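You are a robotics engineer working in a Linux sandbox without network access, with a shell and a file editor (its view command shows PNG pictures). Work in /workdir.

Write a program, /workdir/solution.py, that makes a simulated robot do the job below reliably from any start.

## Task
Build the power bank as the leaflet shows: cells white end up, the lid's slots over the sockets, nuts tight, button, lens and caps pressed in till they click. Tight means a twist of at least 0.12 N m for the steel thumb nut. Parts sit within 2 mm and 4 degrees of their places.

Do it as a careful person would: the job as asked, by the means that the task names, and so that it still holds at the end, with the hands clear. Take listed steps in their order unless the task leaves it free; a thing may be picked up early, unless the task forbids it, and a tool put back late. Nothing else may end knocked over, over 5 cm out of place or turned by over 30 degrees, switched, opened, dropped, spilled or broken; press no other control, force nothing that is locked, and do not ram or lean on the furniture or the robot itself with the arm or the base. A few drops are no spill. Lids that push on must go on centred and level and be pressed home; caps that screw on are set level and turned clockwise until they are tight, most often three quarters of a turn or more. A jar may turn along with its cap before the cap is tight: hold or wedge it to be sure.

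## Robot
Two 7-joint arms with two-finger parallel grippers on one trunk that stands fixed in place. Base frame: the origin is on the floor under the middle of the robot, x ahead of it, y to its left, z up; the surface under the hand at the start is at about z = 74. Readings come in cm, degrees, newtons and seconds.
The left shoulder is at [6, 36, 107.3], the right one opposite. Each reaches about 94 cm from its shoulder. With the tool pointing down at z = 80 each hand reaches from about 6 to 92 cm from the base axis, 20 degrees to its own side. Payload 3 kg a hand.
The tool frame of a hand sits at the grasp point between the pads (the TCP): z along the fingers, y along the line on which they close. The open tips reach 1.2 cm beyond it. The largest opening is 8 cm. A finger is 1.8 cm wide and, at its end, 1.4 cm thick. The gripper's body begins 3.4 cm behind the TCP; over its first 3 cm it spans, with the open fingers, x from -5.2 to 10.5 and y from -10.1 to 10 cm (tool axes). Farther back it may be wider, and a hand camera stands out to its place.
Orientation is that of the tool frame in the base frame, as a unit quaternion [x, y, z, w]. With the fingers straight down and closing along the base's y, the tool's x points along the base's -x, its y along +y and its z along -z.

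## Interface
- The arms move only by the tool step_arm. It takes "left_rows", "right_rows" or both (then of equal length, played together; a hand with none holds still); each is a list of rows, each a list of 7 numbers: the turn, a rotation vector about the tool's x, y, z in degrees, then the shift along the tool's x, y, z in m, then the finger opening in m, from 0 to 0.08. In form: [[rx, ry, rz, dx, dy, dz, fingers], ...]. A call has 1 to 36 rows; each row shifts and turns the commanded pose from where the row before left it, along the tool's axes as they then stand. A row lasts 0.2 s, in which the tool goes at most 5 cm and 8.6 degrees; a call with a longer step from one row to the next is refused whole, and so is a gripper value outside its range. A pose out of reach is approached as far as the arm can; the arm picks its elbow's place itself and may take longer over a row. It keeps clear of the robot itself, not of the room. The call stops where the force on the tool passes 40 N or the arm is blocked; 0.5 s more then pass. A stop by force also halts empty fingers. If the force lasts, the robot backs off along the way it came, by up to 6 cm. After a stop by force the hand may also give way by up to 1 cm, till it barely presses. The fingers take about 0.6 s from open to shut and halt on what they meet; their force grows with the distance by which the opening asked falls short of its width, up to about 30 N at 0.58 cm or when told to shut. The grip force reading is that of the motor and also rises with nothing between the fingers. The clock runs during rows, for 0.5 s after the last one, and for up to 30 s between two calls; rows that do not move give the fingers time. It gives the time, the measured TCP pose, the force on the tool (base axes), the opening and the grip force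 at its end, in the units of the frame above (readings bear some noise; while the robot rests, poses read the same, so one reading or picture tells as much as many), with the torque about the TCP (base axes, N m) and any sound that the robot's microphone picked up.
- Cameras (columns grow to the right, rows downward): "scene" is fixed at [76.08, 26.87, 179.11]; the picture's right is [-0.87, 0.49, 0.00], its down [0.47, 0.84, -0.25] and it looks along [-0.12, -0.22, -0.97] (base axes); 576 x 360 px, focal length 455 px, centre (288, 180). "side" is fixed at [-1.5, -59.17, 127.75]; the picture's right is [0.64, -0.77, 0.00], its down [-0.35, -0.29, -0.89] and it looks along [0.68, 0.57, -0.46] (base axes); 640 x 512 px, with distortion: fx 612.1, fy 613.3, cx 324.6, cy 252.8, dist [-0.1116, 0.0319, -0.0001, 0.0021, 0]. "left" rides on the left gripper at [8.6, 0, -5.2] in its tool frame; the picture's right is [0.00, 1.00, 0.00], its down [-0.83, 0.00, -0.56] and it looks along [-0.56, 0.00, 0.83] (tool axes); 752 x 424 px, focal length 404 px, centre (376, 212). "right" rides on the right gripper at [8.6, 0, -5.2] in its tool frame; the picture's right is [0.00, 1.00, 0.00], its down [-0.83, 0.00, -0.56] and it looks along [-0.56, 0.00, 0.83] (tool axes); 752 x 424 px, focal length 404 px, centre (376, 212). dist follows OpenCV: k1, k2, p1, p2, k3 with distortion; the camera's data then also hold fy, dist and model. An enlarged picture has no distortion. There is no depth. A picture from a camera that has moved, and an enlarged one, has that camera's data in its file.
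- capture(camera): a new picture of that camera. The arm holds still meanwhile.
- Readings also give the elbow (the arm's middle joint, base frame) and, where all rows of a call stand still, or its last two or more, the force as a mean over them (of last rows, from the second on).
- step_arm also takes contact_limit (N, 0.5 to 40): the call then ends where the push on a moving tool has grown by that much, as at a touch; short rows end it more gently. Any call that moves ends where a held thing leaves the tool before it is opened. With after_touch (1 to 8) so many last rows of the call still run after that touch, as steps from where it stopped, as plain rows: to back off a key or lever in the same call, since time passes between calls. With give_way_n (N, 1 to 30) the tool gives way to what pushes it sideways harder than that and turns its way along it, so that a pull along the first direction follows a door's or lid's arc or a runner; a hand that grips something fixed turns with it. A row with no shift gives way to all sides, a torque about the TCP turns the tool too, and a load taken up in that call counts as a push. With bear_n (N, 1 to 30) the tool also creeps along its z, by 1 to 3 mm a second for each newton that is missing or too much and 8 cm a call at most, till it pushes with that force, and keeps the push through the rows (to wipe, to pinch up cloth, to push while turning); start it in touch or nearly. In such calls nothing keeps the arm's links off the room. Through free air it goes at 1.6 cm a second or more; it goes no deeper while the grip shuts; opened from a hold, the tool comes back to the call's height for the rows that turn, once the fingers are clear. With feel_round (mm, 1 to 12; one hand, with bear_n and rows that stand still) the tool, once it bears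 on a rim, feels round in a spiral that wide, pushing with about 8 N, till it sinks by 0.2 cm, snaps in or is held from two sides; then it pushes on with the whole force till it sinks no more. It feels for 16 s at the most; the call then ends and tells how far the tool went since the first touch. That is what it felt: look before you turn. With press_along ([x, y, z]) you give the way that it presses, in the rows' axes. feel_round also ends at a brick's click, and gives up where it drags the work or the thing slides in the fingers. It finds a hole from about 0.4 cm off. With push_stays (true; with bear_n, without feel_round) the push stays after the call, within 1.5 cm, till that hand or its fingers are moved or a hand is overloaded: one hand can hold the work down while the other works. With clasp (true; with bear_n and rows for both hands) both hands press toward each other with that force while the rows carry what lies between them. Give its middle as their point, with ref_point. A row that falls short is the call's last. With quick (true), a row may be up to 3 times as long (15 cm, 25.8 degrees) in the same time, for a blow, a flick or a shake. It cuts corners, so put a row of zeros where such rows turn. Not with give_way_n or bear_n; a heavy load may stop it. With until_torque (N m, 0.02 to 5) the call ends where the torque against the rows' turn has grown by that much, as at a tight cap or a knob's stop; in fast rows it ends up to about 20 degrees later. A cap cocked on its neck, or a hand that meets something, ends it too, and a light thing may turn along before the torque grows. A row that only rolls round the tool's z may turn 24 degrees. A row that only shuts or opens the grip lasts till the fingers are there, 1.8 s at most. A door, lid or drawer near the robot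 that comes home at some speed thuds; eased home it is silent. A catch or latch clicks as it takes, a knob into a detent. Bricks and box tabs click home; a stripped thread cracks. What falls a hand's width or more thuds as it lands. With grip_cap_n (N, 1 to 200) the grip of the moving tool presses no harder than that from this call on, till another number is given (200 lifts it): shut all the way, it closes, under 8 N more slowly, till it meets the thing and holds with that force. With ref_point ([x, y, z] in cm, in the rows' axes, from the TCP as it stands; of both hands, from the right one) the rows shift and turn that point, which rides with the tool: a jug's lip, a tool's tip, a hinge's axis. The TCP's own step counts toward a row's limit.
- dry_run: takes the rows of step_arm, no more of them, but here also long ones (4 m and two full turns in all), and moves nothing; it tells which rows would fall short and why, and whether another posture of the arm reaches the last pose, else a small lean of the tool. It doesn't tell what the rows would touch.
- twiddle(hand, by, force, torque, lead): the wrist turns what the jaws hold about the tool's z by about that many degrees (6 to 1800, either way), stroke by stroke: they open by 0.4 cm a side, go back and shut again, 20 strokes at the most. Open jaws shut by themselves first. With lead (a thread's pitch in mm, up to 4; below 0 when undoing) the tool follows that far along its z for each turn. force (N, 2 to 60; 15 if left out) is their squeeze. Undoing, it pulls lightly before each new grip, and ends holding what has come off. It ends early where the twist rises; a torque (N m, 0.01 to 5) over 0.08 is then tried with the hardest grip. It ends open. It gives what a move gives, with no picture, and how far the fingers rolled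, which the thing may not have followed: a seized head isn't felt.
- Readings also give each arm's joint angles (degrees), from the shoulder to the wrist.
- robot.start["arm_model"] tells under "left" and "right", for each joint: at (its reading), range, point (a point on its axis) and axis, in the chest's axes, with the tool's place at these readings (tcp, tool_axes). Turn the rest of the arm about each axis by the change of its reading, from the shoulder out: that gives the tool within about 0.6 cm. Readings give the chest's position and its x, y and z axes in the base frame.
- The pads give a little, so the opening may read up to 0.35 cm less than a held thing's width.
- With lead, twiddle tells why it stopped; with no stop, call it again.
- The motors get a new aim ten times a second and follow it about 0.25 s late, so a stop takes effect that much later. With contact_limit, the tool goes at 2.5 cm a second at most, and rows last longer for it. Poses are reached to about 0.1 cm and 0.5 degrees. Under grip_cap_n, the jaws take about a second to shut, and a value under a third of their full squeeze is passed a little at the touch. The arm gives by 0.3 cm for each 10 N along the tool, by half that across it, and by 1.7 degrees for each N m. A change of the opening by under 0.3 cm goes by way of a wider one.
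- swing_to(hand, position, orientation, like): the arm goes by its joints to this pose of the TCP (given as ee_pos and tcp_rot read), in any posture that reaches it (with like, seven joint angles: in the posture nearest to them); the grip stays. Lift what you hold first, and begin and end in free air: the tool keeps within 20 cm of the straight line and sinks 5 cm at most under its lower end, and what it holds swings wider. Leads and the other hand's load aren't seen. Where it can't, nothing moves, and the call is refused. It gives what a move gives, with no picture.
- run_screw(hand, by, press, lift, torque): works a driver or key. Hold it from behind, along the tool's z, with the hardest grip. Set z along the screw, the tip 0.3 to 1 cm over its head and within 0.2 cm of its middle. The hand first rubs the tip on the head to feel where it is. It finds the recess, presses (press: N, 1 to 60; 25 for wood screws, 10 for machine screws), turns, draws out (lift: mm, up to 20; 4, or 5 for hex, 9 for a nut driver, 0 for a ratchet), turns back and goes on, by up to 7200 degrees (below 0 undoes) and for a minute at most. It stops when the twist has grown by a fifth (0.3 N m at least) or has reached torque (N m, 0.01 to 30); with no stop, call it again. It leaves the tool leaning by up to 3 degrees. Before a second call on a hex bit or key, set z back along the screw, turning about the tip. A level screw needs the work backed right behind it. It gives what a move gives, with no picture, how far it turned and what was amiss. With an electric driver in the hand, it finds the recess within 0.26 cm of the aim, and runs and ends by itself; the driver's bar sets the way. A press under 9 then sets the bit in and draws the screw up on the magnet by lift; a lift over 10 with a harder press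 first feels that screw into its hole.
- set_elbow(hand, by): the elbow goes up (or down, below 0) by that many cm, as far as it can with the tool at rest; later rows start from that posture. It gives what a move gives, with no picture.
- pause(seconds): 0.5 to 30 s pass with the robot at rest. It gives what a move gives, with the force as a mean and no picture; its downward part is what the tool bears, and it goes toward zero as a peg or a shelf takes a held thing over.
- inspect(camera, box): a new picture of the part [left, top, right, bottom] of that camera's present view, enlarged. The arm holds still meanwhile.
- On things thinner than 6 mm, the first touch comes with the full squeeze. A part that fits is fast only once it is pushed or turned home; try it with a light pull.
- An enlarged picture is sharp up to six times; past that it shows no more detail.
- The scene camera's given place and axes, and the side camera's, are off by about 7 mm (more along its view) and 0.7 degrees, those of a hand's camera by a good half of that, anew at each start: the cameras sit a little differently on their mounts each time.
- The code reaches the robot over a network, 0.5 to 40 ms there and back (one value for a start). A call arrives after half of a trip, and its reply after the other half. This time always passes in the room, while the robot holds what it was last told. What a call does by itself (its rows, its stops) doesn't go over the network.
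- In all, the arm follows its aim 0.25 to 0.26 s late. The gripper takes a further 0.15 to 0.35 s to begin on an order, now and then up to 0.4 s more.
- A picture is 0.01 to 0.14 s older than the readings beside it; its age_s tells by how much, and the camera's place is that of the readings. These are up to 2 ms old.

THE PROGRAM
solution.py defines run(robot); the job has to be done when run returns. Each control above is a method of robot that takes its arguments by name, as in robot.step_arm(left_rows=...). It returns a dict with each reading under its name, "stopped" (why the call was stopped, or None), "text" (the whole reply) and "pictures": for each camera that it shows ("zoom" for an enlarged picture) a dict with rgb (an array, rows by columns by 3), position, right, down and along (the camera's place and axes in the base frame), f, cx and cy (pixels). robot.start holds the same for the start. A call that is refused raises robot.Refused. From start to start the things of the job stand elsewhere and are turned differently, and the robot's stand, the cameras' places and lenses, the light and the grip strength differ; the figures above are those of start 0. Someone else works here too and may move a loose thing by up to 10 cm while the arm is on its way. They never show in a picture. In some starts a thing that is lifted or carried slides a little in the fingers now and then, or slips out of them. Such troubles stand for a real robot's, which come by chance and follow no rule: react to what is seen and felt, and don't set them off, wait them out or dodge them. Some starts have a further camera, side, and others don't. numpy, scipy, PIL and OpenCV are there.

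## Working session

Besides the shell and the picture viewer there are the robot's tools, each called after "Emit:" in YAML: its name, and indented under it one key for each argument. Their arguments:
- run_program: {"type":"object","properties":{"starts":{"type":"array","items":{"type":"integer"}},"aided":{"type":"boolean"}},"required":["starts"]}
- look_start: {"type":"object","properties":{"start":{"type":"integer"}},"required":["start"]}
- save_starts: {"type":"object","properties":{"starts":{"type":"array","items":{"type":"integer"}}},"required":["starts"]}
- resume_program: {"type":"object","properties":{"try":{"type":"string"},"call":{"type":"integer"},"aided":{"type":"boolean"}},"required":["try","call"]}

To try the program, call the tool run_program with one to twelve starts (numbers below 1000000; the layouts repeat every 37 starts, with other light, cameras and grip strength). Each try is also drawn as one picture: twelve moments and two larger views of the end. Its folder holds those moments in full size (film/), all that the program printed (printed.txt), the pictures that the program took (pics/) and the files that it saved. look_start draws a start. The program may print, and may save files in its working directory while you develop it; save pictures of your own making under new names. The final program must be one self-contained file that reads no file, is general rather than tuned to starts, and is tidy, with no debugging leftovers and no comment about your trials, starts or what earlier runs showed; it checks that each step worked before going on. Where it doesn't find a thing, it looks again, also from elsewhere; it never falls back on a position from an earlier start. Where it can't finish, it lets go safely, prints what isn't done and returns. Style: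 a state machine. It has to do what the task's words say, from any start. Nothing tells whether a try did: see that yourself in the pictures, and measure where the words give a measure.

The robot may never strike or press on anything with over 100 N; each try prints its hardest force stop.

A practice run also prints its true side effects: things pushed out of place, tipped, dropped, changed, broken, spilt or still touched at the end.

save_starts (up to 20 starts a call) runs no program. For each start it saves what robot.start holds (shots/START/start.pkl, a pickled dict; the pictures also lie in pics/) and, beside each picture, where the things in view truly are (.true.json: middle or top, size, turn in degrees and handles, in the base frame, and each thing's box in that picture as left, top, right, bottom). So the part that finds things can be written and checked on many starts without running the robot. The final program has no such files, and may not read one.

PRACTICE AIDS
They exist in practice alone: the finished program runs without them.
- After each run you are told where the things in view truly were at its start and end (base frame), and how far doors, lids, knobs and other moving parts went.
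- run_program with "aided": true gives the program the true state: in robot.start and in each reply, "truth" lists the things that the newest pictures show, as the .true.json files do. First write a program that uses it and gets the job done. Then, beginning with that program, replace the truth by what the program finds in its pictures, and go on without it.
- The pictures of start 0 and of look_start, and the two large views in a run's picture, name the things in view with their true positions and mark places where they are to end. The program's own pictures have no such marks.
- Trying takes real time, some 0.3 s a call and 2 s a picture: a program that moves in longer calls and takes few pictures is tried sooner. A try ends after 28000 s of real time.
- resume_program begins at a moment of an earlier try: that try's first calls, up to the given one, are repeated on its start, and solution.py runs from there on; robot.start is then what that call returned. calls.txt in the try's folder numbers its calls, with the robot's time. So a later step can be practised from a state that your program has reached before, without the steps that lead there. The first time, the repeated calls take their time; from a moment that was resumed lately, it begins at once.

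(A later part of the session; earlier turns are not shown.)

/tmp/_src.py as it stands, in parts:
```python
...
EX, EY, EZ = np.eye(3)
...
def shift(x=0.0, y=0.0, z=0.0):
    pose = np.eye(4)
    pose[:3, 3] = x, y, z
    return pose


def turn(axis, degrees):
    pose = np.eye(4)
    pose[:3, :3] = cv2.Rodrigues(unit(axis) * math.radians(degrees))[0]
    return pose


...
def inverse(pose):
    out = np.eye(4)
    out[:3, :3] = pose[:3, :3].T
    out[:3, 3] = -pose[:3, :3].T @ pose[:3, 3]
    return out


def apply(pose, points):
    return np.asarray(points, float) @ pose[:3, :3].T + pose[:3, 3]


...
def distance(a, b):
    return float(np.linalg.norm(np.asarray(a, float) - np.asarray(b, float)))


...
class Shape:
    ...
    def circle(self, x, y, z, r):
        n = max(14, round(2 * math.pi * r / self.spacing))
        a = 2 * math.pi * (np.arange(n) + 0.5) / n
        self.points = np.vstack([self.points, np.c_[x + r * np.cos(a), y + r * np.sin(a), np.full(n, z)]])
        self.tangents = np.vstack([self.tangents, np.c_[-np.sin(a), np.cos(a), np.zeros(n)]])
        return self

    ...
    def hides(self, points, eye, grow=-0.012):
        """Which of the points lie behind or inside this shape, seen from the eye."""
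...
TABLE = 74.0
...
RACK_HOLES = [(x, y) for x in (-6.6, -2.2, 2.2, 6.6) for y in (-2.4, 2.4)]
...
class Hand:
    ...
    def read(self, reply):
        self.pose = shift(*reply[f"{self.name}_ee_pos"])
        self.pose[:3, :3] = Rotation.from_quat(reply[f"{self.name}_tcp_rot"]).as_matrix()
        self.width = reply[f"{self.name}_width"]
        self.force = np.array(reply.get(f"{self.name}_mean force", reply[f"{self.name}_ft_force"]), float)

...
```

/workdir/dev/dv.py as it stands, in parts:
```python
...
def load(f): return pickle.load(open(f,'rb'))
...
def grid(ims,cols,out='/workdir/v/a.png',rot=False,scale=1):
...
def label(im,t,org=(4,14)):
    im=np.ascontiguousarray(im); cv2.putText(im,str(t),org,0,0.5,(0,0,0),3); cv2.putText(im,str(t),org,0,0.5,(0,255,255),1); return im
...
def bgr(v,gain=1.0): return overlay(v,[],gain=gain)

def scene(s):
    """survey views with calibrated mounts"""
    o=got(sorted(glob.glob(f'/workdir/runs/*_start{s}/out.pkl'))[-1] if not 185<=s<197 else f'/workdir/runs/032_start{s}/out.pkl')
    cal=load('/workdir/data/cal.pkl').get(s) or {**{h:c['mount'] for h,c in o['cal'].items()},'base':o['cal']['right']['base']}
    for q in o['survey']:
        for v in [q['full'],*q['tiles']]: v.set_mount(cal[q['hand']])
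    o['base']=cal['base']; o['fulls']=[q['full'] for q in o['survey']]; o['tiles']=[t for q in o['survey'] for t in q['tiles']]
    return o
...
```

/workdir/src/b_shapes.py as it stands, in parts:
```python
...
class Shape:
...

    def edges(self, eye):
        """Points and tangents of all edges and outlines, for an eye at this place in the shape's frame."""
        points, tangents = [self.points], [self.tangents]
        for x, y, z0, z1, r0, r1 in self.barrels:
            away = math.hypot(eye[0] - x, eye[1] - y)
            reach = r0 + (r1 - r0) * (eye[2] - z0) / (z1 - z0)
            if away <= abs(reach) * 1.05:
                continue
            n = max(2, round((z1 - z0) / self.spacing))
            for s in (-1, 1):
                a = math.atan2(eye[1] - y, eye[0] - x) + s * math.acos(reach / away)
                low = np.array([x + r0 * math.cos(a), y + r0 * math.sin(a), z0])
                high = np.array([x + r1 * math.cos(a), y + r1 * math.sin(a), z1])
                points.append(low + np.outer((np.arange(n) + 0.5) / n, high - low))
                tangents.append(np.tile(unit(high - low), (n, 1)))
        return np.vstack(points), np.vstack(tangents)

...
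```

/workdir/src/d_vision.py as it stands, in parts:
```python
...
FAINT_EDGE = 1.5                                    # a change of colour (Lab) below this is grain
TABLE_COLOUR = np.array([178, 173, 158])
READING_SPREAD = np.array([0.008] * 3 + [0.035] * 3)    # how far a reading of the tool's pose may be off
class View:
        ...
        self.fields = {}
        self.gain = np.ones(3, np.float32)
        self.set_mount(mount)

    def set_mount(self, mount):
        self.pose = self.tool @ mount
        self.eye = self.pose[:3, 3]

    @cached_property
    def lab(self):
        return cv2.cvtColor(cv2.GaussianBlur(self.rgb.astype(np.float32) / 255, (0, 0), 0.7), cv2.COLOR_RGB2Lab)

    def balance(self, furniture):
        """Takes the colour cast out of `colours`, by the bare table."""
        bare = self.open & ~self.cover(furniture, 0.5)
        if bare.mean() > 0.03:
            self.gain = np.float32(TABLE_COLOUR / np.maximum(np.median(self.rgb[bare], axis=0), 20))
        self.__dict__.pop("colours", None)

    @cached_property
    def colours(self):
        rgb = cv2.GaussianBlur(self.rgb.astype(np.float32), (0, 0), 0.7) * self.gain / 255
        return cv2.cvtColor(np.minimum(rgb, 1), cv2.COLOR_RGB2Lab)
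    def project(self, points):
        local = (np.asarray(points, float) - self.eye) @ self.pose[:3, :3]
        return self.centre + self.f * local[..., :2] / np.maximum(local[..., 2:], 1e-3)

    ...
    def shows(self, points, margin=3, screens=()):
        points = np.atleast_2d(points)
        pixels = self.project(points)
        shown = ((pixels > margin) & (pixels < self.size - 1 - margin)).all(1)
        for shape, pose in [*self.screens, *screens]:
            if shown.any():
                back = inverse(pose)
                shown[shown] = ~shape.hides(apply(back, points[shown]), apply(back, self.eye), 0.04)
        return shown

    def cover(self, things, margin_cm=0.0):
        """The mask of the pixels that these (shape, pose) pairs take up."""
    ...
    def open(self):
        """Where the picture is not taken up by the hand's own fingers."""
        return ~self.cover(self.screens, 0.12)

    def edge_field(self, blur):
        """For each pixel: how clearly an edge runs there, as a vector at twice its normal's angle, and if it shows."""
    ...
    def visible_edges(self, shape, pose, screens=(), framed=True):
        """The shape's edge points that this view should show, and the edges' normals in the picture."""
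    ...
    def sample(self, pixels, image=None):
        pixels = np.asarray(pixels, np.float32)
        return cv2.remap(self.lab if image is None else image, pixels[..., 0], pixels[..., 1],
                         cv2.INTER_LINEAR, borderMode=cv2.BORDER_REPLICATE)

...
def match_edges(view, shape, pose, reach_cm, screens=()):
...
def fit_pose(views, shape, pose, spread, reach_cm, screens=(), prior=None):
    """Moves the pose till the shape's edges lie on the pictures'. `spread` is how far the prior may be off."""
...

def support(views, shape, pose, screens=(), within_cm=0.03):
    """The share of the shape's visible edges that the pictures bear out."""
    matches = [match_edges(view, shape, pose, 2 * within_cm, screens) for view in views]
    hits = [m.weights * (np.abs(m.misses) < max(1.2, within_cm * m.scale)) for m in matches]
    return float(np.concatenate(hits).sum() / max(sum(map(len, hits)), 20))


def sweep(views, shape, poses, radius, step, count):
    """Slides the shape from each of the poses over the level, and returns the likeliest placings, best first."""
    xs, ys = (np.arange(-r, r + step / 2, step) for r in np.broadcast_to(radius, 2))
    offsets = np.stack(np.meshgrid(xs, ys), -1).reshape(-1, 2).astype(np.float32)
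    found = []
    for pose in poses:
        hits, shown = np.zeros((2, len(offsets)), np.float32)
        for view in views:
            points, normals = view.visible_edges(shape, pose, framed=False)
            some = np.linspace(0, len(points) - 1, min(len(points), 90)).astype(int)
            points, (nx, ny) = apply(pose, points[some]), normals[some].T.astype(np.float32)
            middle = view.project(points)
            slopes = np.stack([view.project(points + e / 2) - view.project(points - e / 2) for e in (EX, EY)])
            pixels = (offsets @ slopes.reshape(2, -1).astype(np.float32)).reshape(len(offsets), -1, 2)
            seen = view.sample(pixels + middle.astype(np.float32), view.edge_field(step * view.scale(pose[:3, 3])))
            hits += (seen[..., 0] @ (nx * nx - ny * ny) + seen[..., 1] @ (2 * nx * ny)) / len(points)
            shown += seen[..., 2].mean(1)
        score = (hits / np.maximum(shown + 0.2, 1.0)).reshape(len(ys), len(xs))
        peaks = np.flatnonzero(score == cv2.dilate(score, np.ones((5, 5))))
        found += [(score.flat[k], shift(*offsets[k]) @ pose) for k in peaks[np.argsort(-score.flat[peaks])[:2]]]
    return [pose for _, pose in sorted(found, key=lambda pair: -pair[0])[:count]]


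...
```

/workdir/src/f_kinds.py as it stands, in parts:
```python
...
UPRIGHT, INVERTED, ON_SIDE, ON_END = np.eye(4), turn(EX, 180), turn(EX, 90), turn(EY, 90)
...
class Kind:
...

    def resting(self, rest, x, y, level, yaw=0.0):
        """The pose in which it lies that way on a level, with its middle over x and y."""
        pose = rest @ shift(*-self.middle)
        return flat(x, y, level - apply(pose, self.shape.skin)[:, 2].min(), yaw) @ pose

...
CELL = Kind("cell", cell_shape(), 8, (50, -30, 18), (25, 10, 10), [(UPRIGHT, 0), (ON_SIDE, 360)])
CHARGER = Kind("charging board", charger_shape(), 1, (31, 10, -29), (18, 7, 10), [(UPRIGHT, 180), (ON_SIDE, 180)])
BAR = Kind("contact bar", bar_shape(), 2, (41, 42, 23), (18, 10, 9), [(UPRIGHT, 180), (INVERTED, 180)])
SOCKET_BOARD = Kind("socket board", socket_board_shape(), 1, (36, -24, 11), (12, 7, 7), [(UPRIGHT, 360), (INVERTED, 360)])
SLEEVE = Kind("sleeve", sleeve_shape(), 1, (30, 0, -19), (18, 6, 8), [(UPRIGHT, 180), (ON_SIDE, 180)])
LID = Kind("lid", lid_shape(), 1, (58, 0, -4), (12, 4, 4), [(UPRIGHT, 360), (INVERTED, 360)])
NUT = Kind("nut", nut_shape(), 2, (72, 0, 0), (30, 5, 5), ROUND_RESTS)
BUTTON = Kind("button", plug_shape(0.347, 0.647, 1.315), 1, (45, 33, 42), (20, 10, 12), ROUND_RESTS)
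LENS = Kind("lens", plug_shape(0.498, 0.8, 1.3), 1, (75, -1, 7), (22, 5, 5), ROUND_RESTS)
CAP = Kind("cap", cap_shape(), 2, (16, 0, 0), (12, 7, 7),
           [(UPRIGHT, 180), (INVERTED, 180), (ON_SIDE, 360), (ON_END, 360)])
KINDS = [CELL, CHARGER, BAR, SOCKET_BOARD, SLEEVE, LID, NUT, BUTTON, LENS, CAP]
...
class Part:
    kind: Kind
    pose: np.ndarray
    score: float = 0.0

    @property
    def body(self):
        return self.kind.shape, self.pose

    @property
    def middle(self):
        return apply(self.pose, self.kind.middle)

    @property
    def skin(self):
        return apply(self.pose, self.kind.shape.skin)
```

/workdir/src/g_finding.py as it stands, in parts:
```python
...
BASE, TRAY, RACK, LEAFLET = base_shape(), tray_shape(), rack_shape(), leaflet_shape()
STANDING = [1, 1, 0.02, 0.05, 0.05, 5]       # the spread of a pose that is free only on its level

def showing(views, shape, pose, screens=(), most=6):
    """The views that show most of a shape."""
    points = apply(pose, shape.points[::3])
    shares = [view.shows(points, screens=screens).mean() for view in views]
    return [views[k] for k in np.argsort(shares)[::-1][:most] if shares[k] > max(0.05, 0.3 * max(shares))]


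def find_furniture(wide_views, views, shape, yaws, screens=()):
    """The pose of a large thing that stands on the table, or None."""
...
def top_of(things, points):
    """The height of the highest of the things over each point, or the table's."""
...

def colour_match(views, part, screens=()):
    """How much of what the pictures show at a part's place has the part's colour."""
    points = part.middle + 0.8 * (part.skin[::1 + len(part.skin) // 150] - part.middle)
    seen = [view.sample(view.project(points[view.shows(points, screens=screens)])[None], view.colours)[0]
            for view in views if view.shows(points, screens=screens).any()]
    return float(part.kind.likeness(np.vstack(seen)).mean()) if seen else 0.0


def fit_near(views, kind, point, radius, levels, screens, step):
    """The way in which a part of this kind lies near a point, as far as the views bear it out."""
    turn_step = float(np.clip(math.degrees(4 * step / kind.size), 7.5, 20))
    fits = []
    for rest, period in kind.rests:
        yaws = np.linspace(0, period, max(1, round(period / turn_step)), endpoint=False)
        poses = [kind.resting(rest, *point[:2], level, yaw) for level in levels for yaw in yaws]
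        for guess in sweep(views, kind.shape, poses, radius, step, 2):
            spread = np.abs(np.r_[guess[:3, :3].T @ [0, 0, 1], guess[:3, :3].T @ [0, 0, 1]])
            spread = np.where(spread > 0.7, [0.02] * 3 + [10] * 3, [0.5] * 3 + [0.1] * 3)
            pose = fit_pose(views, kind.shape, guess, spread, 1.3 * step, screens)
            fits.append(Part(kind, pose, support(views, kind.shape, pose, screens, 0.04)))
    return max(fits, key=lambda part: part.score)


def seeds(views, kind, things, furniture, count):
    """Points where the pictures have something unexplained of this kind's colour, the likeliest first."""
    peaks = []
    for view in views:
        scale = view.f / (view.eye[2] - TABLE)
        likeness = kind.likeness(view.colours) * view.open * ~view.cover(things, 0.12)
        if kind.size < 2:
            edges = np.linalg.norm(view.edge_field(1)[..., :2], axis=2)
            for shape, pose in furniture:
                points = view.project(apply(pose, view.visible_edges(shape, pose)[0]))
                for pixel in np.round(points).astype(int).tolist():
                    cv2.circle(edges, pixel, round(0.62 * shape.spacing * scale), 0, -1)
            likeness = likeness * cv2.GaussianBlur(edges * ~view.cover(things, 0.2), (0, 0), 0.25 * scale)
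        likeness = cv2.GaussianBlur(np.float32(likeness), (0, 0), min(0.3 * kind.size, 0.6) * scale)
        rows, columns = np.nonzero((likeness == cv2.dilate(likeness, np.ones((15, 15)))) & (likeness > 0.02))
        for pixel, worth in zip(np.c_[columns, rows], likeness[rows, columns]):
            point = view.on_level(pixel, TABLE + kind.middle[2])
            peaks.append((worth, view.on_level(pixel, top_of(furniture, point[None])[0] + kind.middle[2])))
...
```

```bash
cd /workdir; python3 - <<'E'
s=open('src/g_finding.py').read()
a=s.index('def colour_match')
s=s[:a]+'''def colour_match(views, part, screens=()):
    """How far the pictures have the part's colour at its place, and not all round it."""
    kind, points = part.kind, part.skin[::1 + len(part.kind.shape.skin) // 150]
    inside, around = [np.zeros(1)], [np.zeros(1)]
    for view in views:
        if (shown := view.shows(points, screens=screens)).any():
            middle, pixels = view.project(part.middle), view.project(points)
            inside.append(kind.likeness(view.sample((middle + 0.8 * (pixels[shown] - middle))[None], view.colours)[0]))
            rim = cv2.convexHull(np.float32(pixels))[:, 0] - middle
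            rim *= 1 + 0.7 * view.scale(part.middle) / np.linalg.norm(rim, axis=1, keepdims=True)
            around.append(kind.likeness(view.sample((middle + rim)[None], view.colours)[0]))
    spill = np.concatenate(around).mean() * (kind.likeness(TABLE_LAB) < 0.1)
    return max(float(np.concatenate(inside).mean() - 1.5 * spill), 0.0)


def on_level(pose, slack=0.0):
    """The spread of a lying part's pose: free on its level, and by the slack in height and lean."""
    upward = np.abs(np.tile(pose[2, :3], 2)) > 0.7
    return np.where(upward, [0.02 + 0.04 * slack] * 3 + [10] * 3, [0.5] * 3 + [0.1 + slack] * 3)


def fit_part(views, kind, guess, reach_cm, screens, slack=0.0):
    pose = fit_pose(views, kind.shape, guess, on_level(guess, slack), reach_cm, screens)
    return Part(kind, pose, support(views, kind.shape, pose, screens, 0.04))


def fit_near(views, kind, point, radius, levels, screens, step):
    """The way in which a part of this kind lies near a point, as far as the views bear it out."""
    turn_step = float(np.clip(math.degrees(4 * step / kind.size), 7.5, 20))
    fits = []
    for rest, period in kind.rests:
        yaws = np.linspace(0, period, max(1, round(period / turn_step)), endpoint=False)
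        poses = [kind.resting(rest, *point[:2], level, yaw) for level in levels for yaw in yaws]
        fits += [fit_part(views, kind, guess, 1.3 * step, screens)
                 for guess in sweep(views, kind.shape, poses, radius, step, 2)]
    best = max(fits, key=lambda part: part.score)
    if len(levels) > 1 or best.score < 0.6:
        leaning_fit = fit_part(views, kind, best.pose, 2 * step, screens, slack=12)
        return leaning_fit if leaning_fit.score > best.score + 0.08 else best
    return best


def seeds(views, kind, masked, ground, count):
    """Points where the pictures have something unexplained of this kind's colour, the likeliest first."""
    peaks = []
    for view, taken in zip(views, masked):
        scale = view.f / (view.eye[2] - TABLE)
        likeness = kind.likeness(view.colours) * ~taken
        if kind.small:
            edges = np.linalg.norm(view.edge_field(1)[..., :2], axis=2) * ~taken
            for shape, pose in ground:
                for pixel in np.round(view.project(apply(pose, shape.points))).astype(int).tolist():
                    cv2.circle(edges, pixel, round(0.62 * shape.spacing * scale), 0, -1)
            likeness = likeness * cv2.GaussianBlur(edges, (0, 0), 0.25 * scale)
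        likeness = cv2.GaussianBlur(np.float32(likeness), (0, 0), min(0.3 * kind.size, 0.6) * scale)
        rows, columns = np.nonzero((likeness == cv2.dilate(likeness, np.ones((15, 15)))) & (likeness > 0.02))
        for pixel, worth in zip(np.c_[columns, rows], likeness[rows, columns]):
            point = view.on_level(pixel, TABLE + kind.middle[2])
            peaks.append((worth, view.on_level(pixel, top_of(ground, point[None])[0] + kind.middle[2])))
    chosen = []
    for _, point in sorted(peaks, key=lambda peak: -peak[0]):
        if within_reach(point) and all(distance(point[:2], other[:2]) > min(0.6 * kind.size, 3) for other in chosen):
            chosen.append(point)
    return chosen[:count]


def within_reach(point):
    return math.hypot(point[0] - 6, abs(point[1]) - 36) < 92 and abs(point[1]) < 68


class Bench:
    """What stands and lies on the table."""

    def __init__(self, base):
        self.base = base
        self.furniture = {}         # the pose of each large thing's shape
        self.built = []
        self.loose = []

    def ground(self):
        """What parts may lie on."""
        return [(shape, pose) for shape, pose in self.furniture.items() if shape is not LEAFLET]

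    def fixed(self):
        return [(BASE, self.base), *self.furniture.items(), *(part.body for part in self.built)]

    def things(self, but=None):
        return self.fixed() + [part.body for part in self.loose if part is not but]

    def missing(self, kind):
        return kind.count - sum(part.kind is kind for part in self.built + self.loose)

    def levels(self, point, radius):
        """The heights of what a part near this point may be lying on."""
        around = point + radius * np.array([[0, 0, 0], EX, -EX, EY, -EY])
        return np.unique(top_of([*self.ground(), (BASE, self.base)], around).round(2))[:2]

    def homes(self):
        """The places that tray and rack hold ready, as (kind, pose)."""
        tray, rack = self.furniture.get(TRAY), self.furniture.get(RACK)
        homes = [] if rack is None else [(CELL, rack @ shift(x, y, 0.4)) for x, y in RACK_HOLES]
        if tray is not None:
            homes += [(CHARGER, tray @ shift(-7.5, 8.5, 0.4) @ turn(EX, -2)),
                      (SOCKET_BOARD, tray @ shift(-7.5, 0, 2.16)), (LID, tray @ shift(6.5, 7, 2.16))]
        return homes

    def adopt(self, candidates):
        """Takes the best candidates that are still wanted and not in the place of another part."""
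        for part in sorted(candidates, key=lambda part: -part.score):
            crowded = any(other.kind.shape.hides(apply(inverse(other.pose), part.middle[None]),
                                                 apply(inverse(other.pose), part.middle), 0.5)[0]
                          for other in self.loose + self.built)
            if part.score > LEAST_MERIT and self.missing(part.kind) > 0 and not crowded:
                self.loose.append(part)

    def rated(self, views, part):
        part.score *= math.sqrt(colour_match(views, part, self.things()))
        return part

    def take_stock(self, wide_views, views):
        """Finds all that is on the table in the pictures of a survey."""
        self.furniture, self.loose = {}, []
        for shape, yaws in ((LEAFLET, np.arange(-125, -54, 2.5)), (TRAY, np.arange(-135, -44, 2.5)),
                            (RACK, np.arange(-180, 0, 6))):
            if (pose := find_furniture(wide_views, views, shape, yaws, self.fixed())) is not None:
                self.furniture[shape] = pose
        for view in views:
            view.balance(self.fixed())
        at_home = []
        for kind, pose in self.homes():
            if self.missing(kind) and (near := showing(views, kind.shape, pose, self.fixed(), 4)):
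                at_home.append(self.rated(near, fit_part(near, kind, pose, 0.25, self.fixed(), 3 * (kind is CHARGER))))
        self.adopt(part for part in at_home if part.score > 1.5 * LEAST_MERIT)
        for group in ([SLEEVE, SOCKET_BOARD, CHARGER, LID], [CELL, BAR], [NUT, BUTTON, LENS, CAP]):
            solid = [thing for thing in self.things() if thing[0] not in (TRAY, RACK)]
            masked = [view.cover(solid, 0.15) | ~view.open for view in views]
            self.adopt([part for kind in group if self.missing(kind) for part in self.candidates(views, masked, kind)])

    def candidates(self, views, masked, kind):
        for point in seeds(views, kind, masked, self.ground(), self.missing(kind) + 5):
            upright = kind.resting(UPRIGHT, *point[:2], point[2] - kind.middle[2])
            if near := showing(views, kind.shape, upright, self.fixed(), 4):
                yield self.rated(near, fit_near(near, kind, point, 0.45 * kind.size + 0.2,
                                                self.levels(point, 0.25 * kind.size + 0.4), self.things(),
                                                0.1 if kind.small else 0.25))


'''
s=s.replace('STANDING =','LEAST_MERIT = 0.2\nSTANDING =',1)
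open('src/g_finding.py','w').write(s)
s=open('src/f_kinds.py').read()
s=s.replace('''    def resting(self''','''    @property
    def small(self):
        return self.size < 2

    def resting(self''')
open('src/f_kinds.py','w').write(s)
s=open('src/d_vision.py').read()
s=s.replace('TABLE_COLOUR = np.array([178, 173, 158])','TABLE_COLOUR, TABLE_LAB = np.array([178, 173, 158]), np.array([71, -1, 8.5])')
open('src/d_vision.py','w').write(s)
E
cat > dev/tfind.py <<'E'
exec(open('/workdir/dev/dv.py').read())
_ad=Bench.adopt
def ad(self,c):
    c=list(c); _ad(self,c); self.rej=getattr(self,'rej',[])+[p for p in c if p not in self.loose and all(distance(p.middle[:2],q.middle[:2])>1.2 or q.kind is not p.kind for q in self.loose)]
Bench.adopt=ad
def mode(p):
    u=p.pose[2,:3]; k=np.abs(u).argmax(); return ('+-'[int(u[k]<0)]+'xyz'[k])+('' if abs(u[k])>.997 else f'~{math.degrees(math.acos(abs(u[k]))):.0f}')
for s in map(int,sys.argv[1:]):
    o=scene(s); t=time.time(); B=Bench(o['base']); B.take_stock(o['fulls'],o['tiles'])
    errs=[min([distance(th['centre'][:2],p.middle[:2]) for p in B.loose if p.kind.name in th['name']]+[99]) for th in o['truth']]
    print(s,'t',round(time.time()-t),'maxerr',[(th['name'],th['centre'],round(e,1)) for th,e in zip(o['truth'],errs) if e>.3],'missing',[k.name for k in KINDS if B.missing(k)])
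    print('    min big',min((round(p.score,2),p.kind.name) for p in B.loose if not p.kind.small),' '.join(f'{p.kind.name}{mode(p)}:{p.score:.2f}' for p in B.loose if p.kind.small or mode(p)!='+z'))
    print('    rej',' '.join(f'{p.kind.name}@{p.middle[0]:.0f},{p.middle[1]:.0f}:{p.score:.2f}' for p in sorted(B.rej,key=lambda p:-p.score)[:5]))
    pickle.dump(dict(base=B.base,furn=[B.furniture.get(k) for k in(LEAFLET,TRAY,RACK)],loose=[(p.kind.name,p.pose,p.score) for p in B.loose]),open(f'/workdir/data/bench{s}.pkl','wb'))
E
export OMP_NUM_THREADS=1; (python3 dev/tfind.py 185 186 187 188 189 190 > /tmp/a.txt 2>&1 & python3 dev/tfind.py 191 192 193 194 195 196 > /tmp/b.txt 2>&1; wait); cat /tmp/a.txt /tmp/b.txt
```

```text
185 t 43 maxerr [('upright charging board', [76.2, -12.0, 77.4], 34.0)] missing []
    min big (0.3, 'sleeve') charging board+z~6:0.42 cap+z:0.96 cap+z:0.87 lens+z:0.62 button-z:0.62 nut+z:0.58 nut+z:0.55
    rej lens@39,-23:0.49 nut@50,-8:0.41 nut@40,-60:0.40 lens@63,19:0.38 lens@63,19:0.38
186 t 37 maxerr [] missing []
    min big (0.41, 'charging board') cap+z:0.96 cap+z:0.93 button+z:0.71 nut+z:0.60 lens-z:0.52 nut+z:0.51
    rej nut@62,-1:0.47 nut@97,-50:0.41 cap@67,22:0.33 sleeve@83,29:0.31 nut@78,-5:0.25
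187 t 47 maxerr [('upright charging board', [76.2, -27.0, 77.4], 99)] missing ['charging board']
    min big (0.39, 'socket board') cap+z:0.83 cap+z:0.81 lens+z:0.71 nut+z:0.61 nut+z:0.58 button-z:0.54
    rej cap@68,10:0.59 nut@46,-36:0.51 nut@96,-54:0.47 cap@37,55:0.47 nut@37,58:0.44
188 t 44 maxerr [('upright charging board', [76.2, -22.0, 77.4], 67.1)] missing []
    min big (0.21, 'charging board') contact bar-z:0.72 cap+z:0.94 cap+z:0.94 nut+z:0.67 lens+z:0.61 button-z:0.59 nut+z:0.58
    rej nut@55,-4:0.45 lens@76,60:0.44 cap@36,61:0.44 nut@38,60:0.44 lens@43,-32:0.35
189 t 43 maxerr [('upright charging board', [76.2, -12.0, 77.4], 36.4)] missing []
    min big (0.33, 'sleeve') cap+z:0.94 cap+z:0.86 button+z:0.71 nut+z:0.65 nut+z:0.57 lens+z:0.53
    rej lens@44,-14:0.47 cap@42,-60:0.42 nut@81,-5:0.42 lens@79,-22:0.41 lens@36,-18:0.40
190 t 38 maxerr [] missing []
    min big (0.27, 'sleeve') contact bar-z:0.73 contact bar-z:0.72 cap+z:0.82 cap+z:0.70 nut+z:0.64 lens-z:0.58 button-z:0.58 nut+z:0.56
    rej lens@57,-38:0.40 lens@57,-38:0.40 nut@41,55:0.38 cap@32,16:0.37 nut@67,-5:0.35
191 t 48 maxerr [('lithium cell', [50.9, 20.4, 77.2], 0.3), ('upright charging board', [76.2, -12.0, 77.4], 0.7), ('aluminium sleeve', [78.1, 19.2, 77.9], 99)] missing ['sleeve']
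    min big (0.28, 'cell') contact bar+z~7:0.67 cap+z:0.88 lens+z:0.85 cap+z:0.82 button-z:0.68 nut+z:0.65 nut+z:0.51
    rej nut@50,-30:0.43 lens@50,-9:0.42 lens@50,-9:0.42 cap@43,-61:0.41 lens@59,9:0.37
192 t 36 maxerr [] missing []
    min big (0.24, 'sleeve') cap+z:0.98 cap+z:0.92 nut+z:0.68 lens+z:0.63 nut+z:0.60 button-z:0.54
    rej cap@68,22:0.49 nut@45,-24:0.46 cap@43,-60:0.43 lens@47,1:0.37 lens@47,1:0.37
193 t 44 maxerr [] missing []
    min big (0.41, 'socket board') contact bar-z:0.63 cap-z:0.82 cap+z:0.71 lens-z:0.60 button+z:0.59 nut+z:0.57 nut+z:0.49
    rej cap@35,61:0.57 nut@96,-50:0.47 cap@36,60:0.42 lens@97,-51:0.38 lens@68,-51:0.35
194 t 44 maxerr [('upright charging board', [76.2, -17.0, 77.4], 99)] missing ['charging board']
    min big (0.35, 'sleeve') cap+z:0.96 cap+z:0.74 nut+z:0.61 lens-z:0.58 nut+z:0.51 button+z:0.50
    rej nut@40,-8:0.44 cap@68,26:0.43 cap@42,-65:0.38 lens@96,58:0.37 nut@48,-28:0.32
195 t 40 maxerr [('upright charging board', [76.2, -12.0, 77.4], 51.1)] missing []
    min big (0.24, 'charging board') charging board+y:0.24 contact bar-z:0.86 cap+z:0.84 cap+z:0.78 nut+z:0.63 button+z:0.63 nut+z:0.60 lens+z:0.53
    rej nut@96,-39:0.59 lens@53,-24:0.47 nut@44,-4:0.46 cap@43,-60:0.41 lens@71,16:0.41
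196 t 43 maxerr [('lithium cell', [77.5, 16.8, 77.2], 6.8), ('upright charging board', [76.2, -17.0, 77.4], 99), ('steel thumb nut', [72.3, -43.6, 74.6], 20.8)] missing ['cell', 'charging board']
    min big (0.31, 'cell') contact bar-z:0.73 cap+z:0.97 cap+z:0.94 nut+z:0.72 button-z:0.61 nut+z:0.60 lens-z:0.45
    rej nut@72,-43:0.56 lens@77,17:0.55 nut@96,-44:0.44 cap@64,15:0.38 nut@74,-8:0.37
```

```bash
cd /workdir; cat >> dev/dv.py <<'E'
def bench(s):
    d=load(f'/workdir/data/bench{s}.pkl'); B=Bench(d['base']); B.furniture={k:p for k,p in zip((LEAFLET,TRAY,RACK),d['furn']) if p is not None}
    B.loose=[Part([k for k in KINDS if k.name==n][0],p,sc) for n,p,sc in d['loose']]; return B
def crop(v,pt,half,px=120,items=(),gain=1.3):
    c=v.project(pt); r=half*v.scale(pt); k=px/(2*r)
    M=np.array([[k,0,px/2-k*c[0]],[0,k,px/2-k*c[1]]]); im=cv2.warpAffine(bgr(v,gain),M,(px,px),flags=cv2.INTER_CUBIC)
    for sh,po in items:
        for q in v.project(apply(po,v.visible_edges(sh,po)[0]))@M[:,:2].T+M[:,2]: cv2.circle(im,(int(q[0]*16),int(q[1]*16)),10,(0,255,255),-1,cv2.LINE_AA,4)
    return im
def oblique(vs,pt):
    c=[v for v in vs if v.shows(pt,margin=25)[0]]
    return sorted(c,key=lambda v:-distance(v.eye[:2],pt[:2]))
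E
cat > /tmp/t.py <<'E'
exec(open('/workdir/dev/dv.py').read())
ims=[]
for s in range(185,197):
    o=scene(s); B=bench(s)
    for k in(CAP,BUTTON,LENS,NUT):
        for p in B.loose:
            if p.kind is k: ims.append(label(crop(oblique(o['tiles'],p.middle)[0],p.middle,1.5),f'{s%100}'))
    P=[p for k,p in B.homes() if k is CHARGER][0]; m=apply(P,CHARGER.middle)
    vs=oblique(o['tiles'],m)
    ims+=[crop(v,m,5,items=[(CHARGER.shape,P)]) for v in (vs[0],vs[-1])]
grid(ims,16,scale=1)
E
python3 /tmp/t.py
```

```text
(no output)
```

View /workdir/v/a.png

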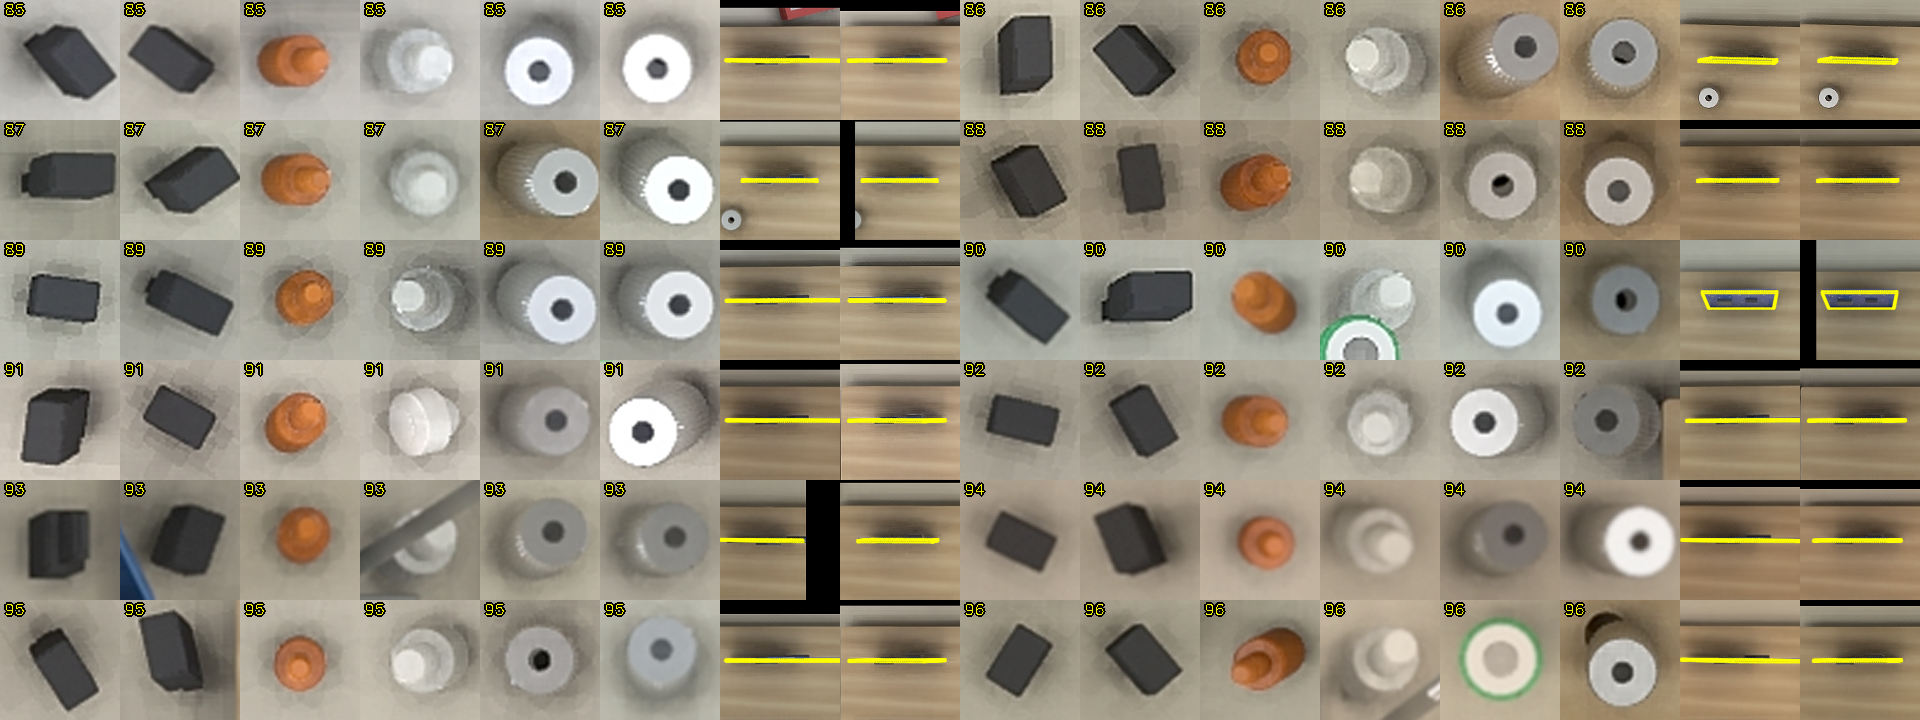

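```bash
cd /workdir; python3 - <<'E'
s=open('src/d_vision.py').read()
a=s.index('def support('); b=s.index('def sweep(')
s=s[:a]+'''def edge_hits(views, shape, pose, screens=(), within_cm=0.03):
    """For each visible edge point of the shape, how well a picture bears it out, from 0 to 1."""
    matches = [match_edges(view, shape, pose, 2 * within_cm, screens) for view in views]
    return np.concatenate([m.weights * (np.abs(m.misses) < max(1.2, within_cm * m.scale)) for m in matches])


def support(views, shape, pose, screens=(), within_cm=0.03):
    """The share of the shape's visible edges that the pictures bear out."""
    hits = edge_hits(views, shape, pose, screens, within_cm)
    return float(hits.sum() / max(len(hits), 20))


'''+s[b:]
s=s.replace('''        for shape, pose in [*self.screens, *screens]:
            if shown.any():
''','''        middle = points.mean(0)
        sight, girth = middle - self.eye, np.linalg.norm(points - middle, axis=1).max()
        for shape, pose in [*self.screens, *screens]:
            centre = apply(pose, shape.ball[0]) - self.eye
            nearest = sight * np.clip(centre @ sight / (sight @ sight), 0, 1)
            if shown.any() and distance(centre, nearest) < shape.ball[1] + girth:
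''')
s=s.replace('''        points = np.atleast_2d(points)
        pixels = self.project(points)
        shown = ((pixels > margin) & (pixels < self.size - 1 - margin)).all(1)
''','''        points = np.atleast_2d(points)
        pixels = self.project(points)
        shown = ((pixels > margin) & (pixels < self.size - 1 - margin)).all(1)
        if not shown.any():
            return shown
''')
open('src/d_vision.py','w').write(s)
s=open('src/b_shapes.py').read()
s=s.replace('''    def edges(self, eye):''','''    @cached_property
    def ball(self):
        """The centre and the radius of a ball round the finished shape."""
        centre = (self.skin.min(0) + self.skin.max(0)) / 2
        return centre, float(np.linalg.norm(self.skin - centre, axis=1).max()) + 0.1

    def edges(self, eye):''')
open('src/b_shapes.py','w').write(s)
s=open('src/f_kinds.py').read()
s=s.replace('''    @cached_property
    def middle(self):
        return (self.shape.skin.min(0) + self.shape.skin.max(0)) / 2
''','''    @property
    def middle(self):
        return self.shape.ball[0]
''')
s=s.replace('''    score: float = 0.0
''','''    score: float = 0.0          # the share of its edges that were seen
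    evidence: float = 0.0       # how many more of them than chance would give
''')
open('src/f_kinds.py','w').write(s)
s=open('src/g_finding.py').read()
s=s.replace('''    return Part(kind, pose, support(views, kind.shape, pose, screens, 0.04))
''','''    hits = edge_hits(views, kind.shape, pose, screens, 0.04)
    return Part(kind, pose, hits.sum() / max(len(hits), 20), float((hits - 0.45).sum()))
''')
s=s.replace("best = max(fits, key=lambda part: part.score)","best = max(fits, key=lambda part: part.evidence)")
s=s.replace('''    return max(float(np.concatenate(inside).mean() - 1.5 * spill), 0.0)''','''    inside = np.sort(np.concatenate(inside))
    return max(float(inside[len(inside) // 2:].mean() - 1.5 * spill), 0.0)''')
s=s.replace('''                at_home.append(self.rated(near, fit_part(near, kind, pose, 0.25, self.fixed(), 3 * (kind is CHARGER))))
''','''                part = fit_part(near, kind, pose, 0.25, self.fixed(), 3 * (kind is CHARGER))
                at_home.append(part if kind is CHARGER else self.rated(near, part))
''')
s=s.replace('''            masked = [view.cover(solid, 0.15) | ~view.open for view in views]
            self.adopt([part for kind in group if self.missing(kind) for part in self.candidates(views, masked, kind)])

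    def candidates(self, views, masked, kind):
        for point in seeds(views, kind, masked, self.ground(), self.missing(kind) + 5):
''','''            masks = {view: view.cover(solid, 0.15) | ~view.open for view in (views if NUT in group else wide_views)}
            self.adopt([part for kind in group if self.missing(kind) for part in self.candidates(views, masks, kind)])

    def candidates(self, views, masks, kind):
        for point in seeds(masks, kind, self.ground(), self.missing(kind) + 4):
''')
s=s.replace('def seeds(views, kind, masked, ground, count):','def seeds(masks, kind, ground, count):').replace('for view, taken in zip(views, masked):','for view, taken in masks.items():')
s=s.replace('''        for view in views:
            view.balance''','''        for view in wide_views + views:
            view.balance''')
open('src/g_finding.py','w').write(s)
E
export OMP_NUM_THREADS=1; python3 -m cProfile -s cumtime dev/tfind.py 185 | head -40 | cut -c1-170
```

```text
185 t 26 maxerr [] missing []
    min big (np.float64(0.48), 'sleeve') cap+z:0.97 cap+z:0.89 button-z:0.69 lens+z:0.66 nut+z:0.62 nut+z:0.60
    rej lens@39,-23:0.54 nut@50,-8:0.46 lens@63,19:0.45 lens@63,19:0.45 lens@63,19:0.43
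         7805978 function calls (7789518 primitive calls) in 26.394 seconds

   Ordered by: cumulative time

   ncalls  tottime  percall  cumtime  percall filename:lineno(function)
    514/1    0.008    0.000   26.397   26.397 {built-in method builtins.exec}
        1    0.000    0.000   26.397   26.397 tfind.py:1(<module>)
        1    0.001    0.001   25.711   25.711 _src.py:1008(take_stock)
       96    3.251    0.034   14.796    0.154 _src.py:564(sweep)
       41    0.002    0.000   14.036    0.342 _src.py:1028(candidates)
       34    0.007    0.000   11.653    0.343 _src.py:915(fit_near)
        3    0.002    0.001   10.988    3.663 _src.py:863(find_furniture)
     7836    0.222    0.000    7.664    0.001 _src.py:448(visible_edges)
    16001    0.025    0.000    7.646    0.000 _src.py:460(sample)
    16001    7.568    0.000    7.568    0.000 {remap}
     3982    0.135    0.000    7.182    0.002 _src.py:497(match_edges)
      226    0.021    0.000    7.177    0.032 _src.py:542(fit_pose)
      211    0.003    0.000    6.522    0.031 _src.py:909(fit_part)
    19370    2.360    0.000    4.451    0.000 _src.py:207(hides)
   268088    3.924    0.000    3.924    0.000 {method 'reduce' of 'numpy.ufunc' objects}
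     5047    0.397    0.000    3.445    0.001 _src.py:403(shows)
     7836    0.036    0.000    2.572    0.000 _src.py:198(visible)
        7    0.046    0.007    2.217    0.317 _src.py:931(seeds)
       71    0.003    0.000    1.197    0.017 __init__.py:1(<module>)
     3918    0.122    0.000    1.197    0.000 _src.py:435(edge_field)
   144485    0.490    0.000    1.085    0.000 _linalg.py:2623(norm)
     3979    0.153    0.000    1.082    0.000 _src.py:474(find_edges)
    84007    0.034    0.000    1.049    0.000 {method 'max' of 'numpy.ndarray' objects}
    81295    0.031    0.000    1.034    0.000 {method 'min' of 'numpy.ndarray' objects}
    84007    0.020    0.000    1.015    0.000 _methods.py:41(_amax)
    81295    0.019    0.000    1.003    0.000 _methods.py:45(_amin)
      226    0.004    0.000    0.956    0.004 _src.py:552(edge_hits)
     7836    0.292    0.000    0.948    0.000 _src.py:181(edges)
     4872    0.004    0.000    0.895    0.000 {method 'sum' of 'numpy.ndarray' objects}
     4872    0.002    0.000    0.891    0.000 _methods.py:49(_sum)
     3979    0.194    0.000    0.850    0.000 _src.py:465(edge_strength)
     9269    0.011    0.000    0.684    0.000 {method 'mean' of 'numpy.ndarray' objects}
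```

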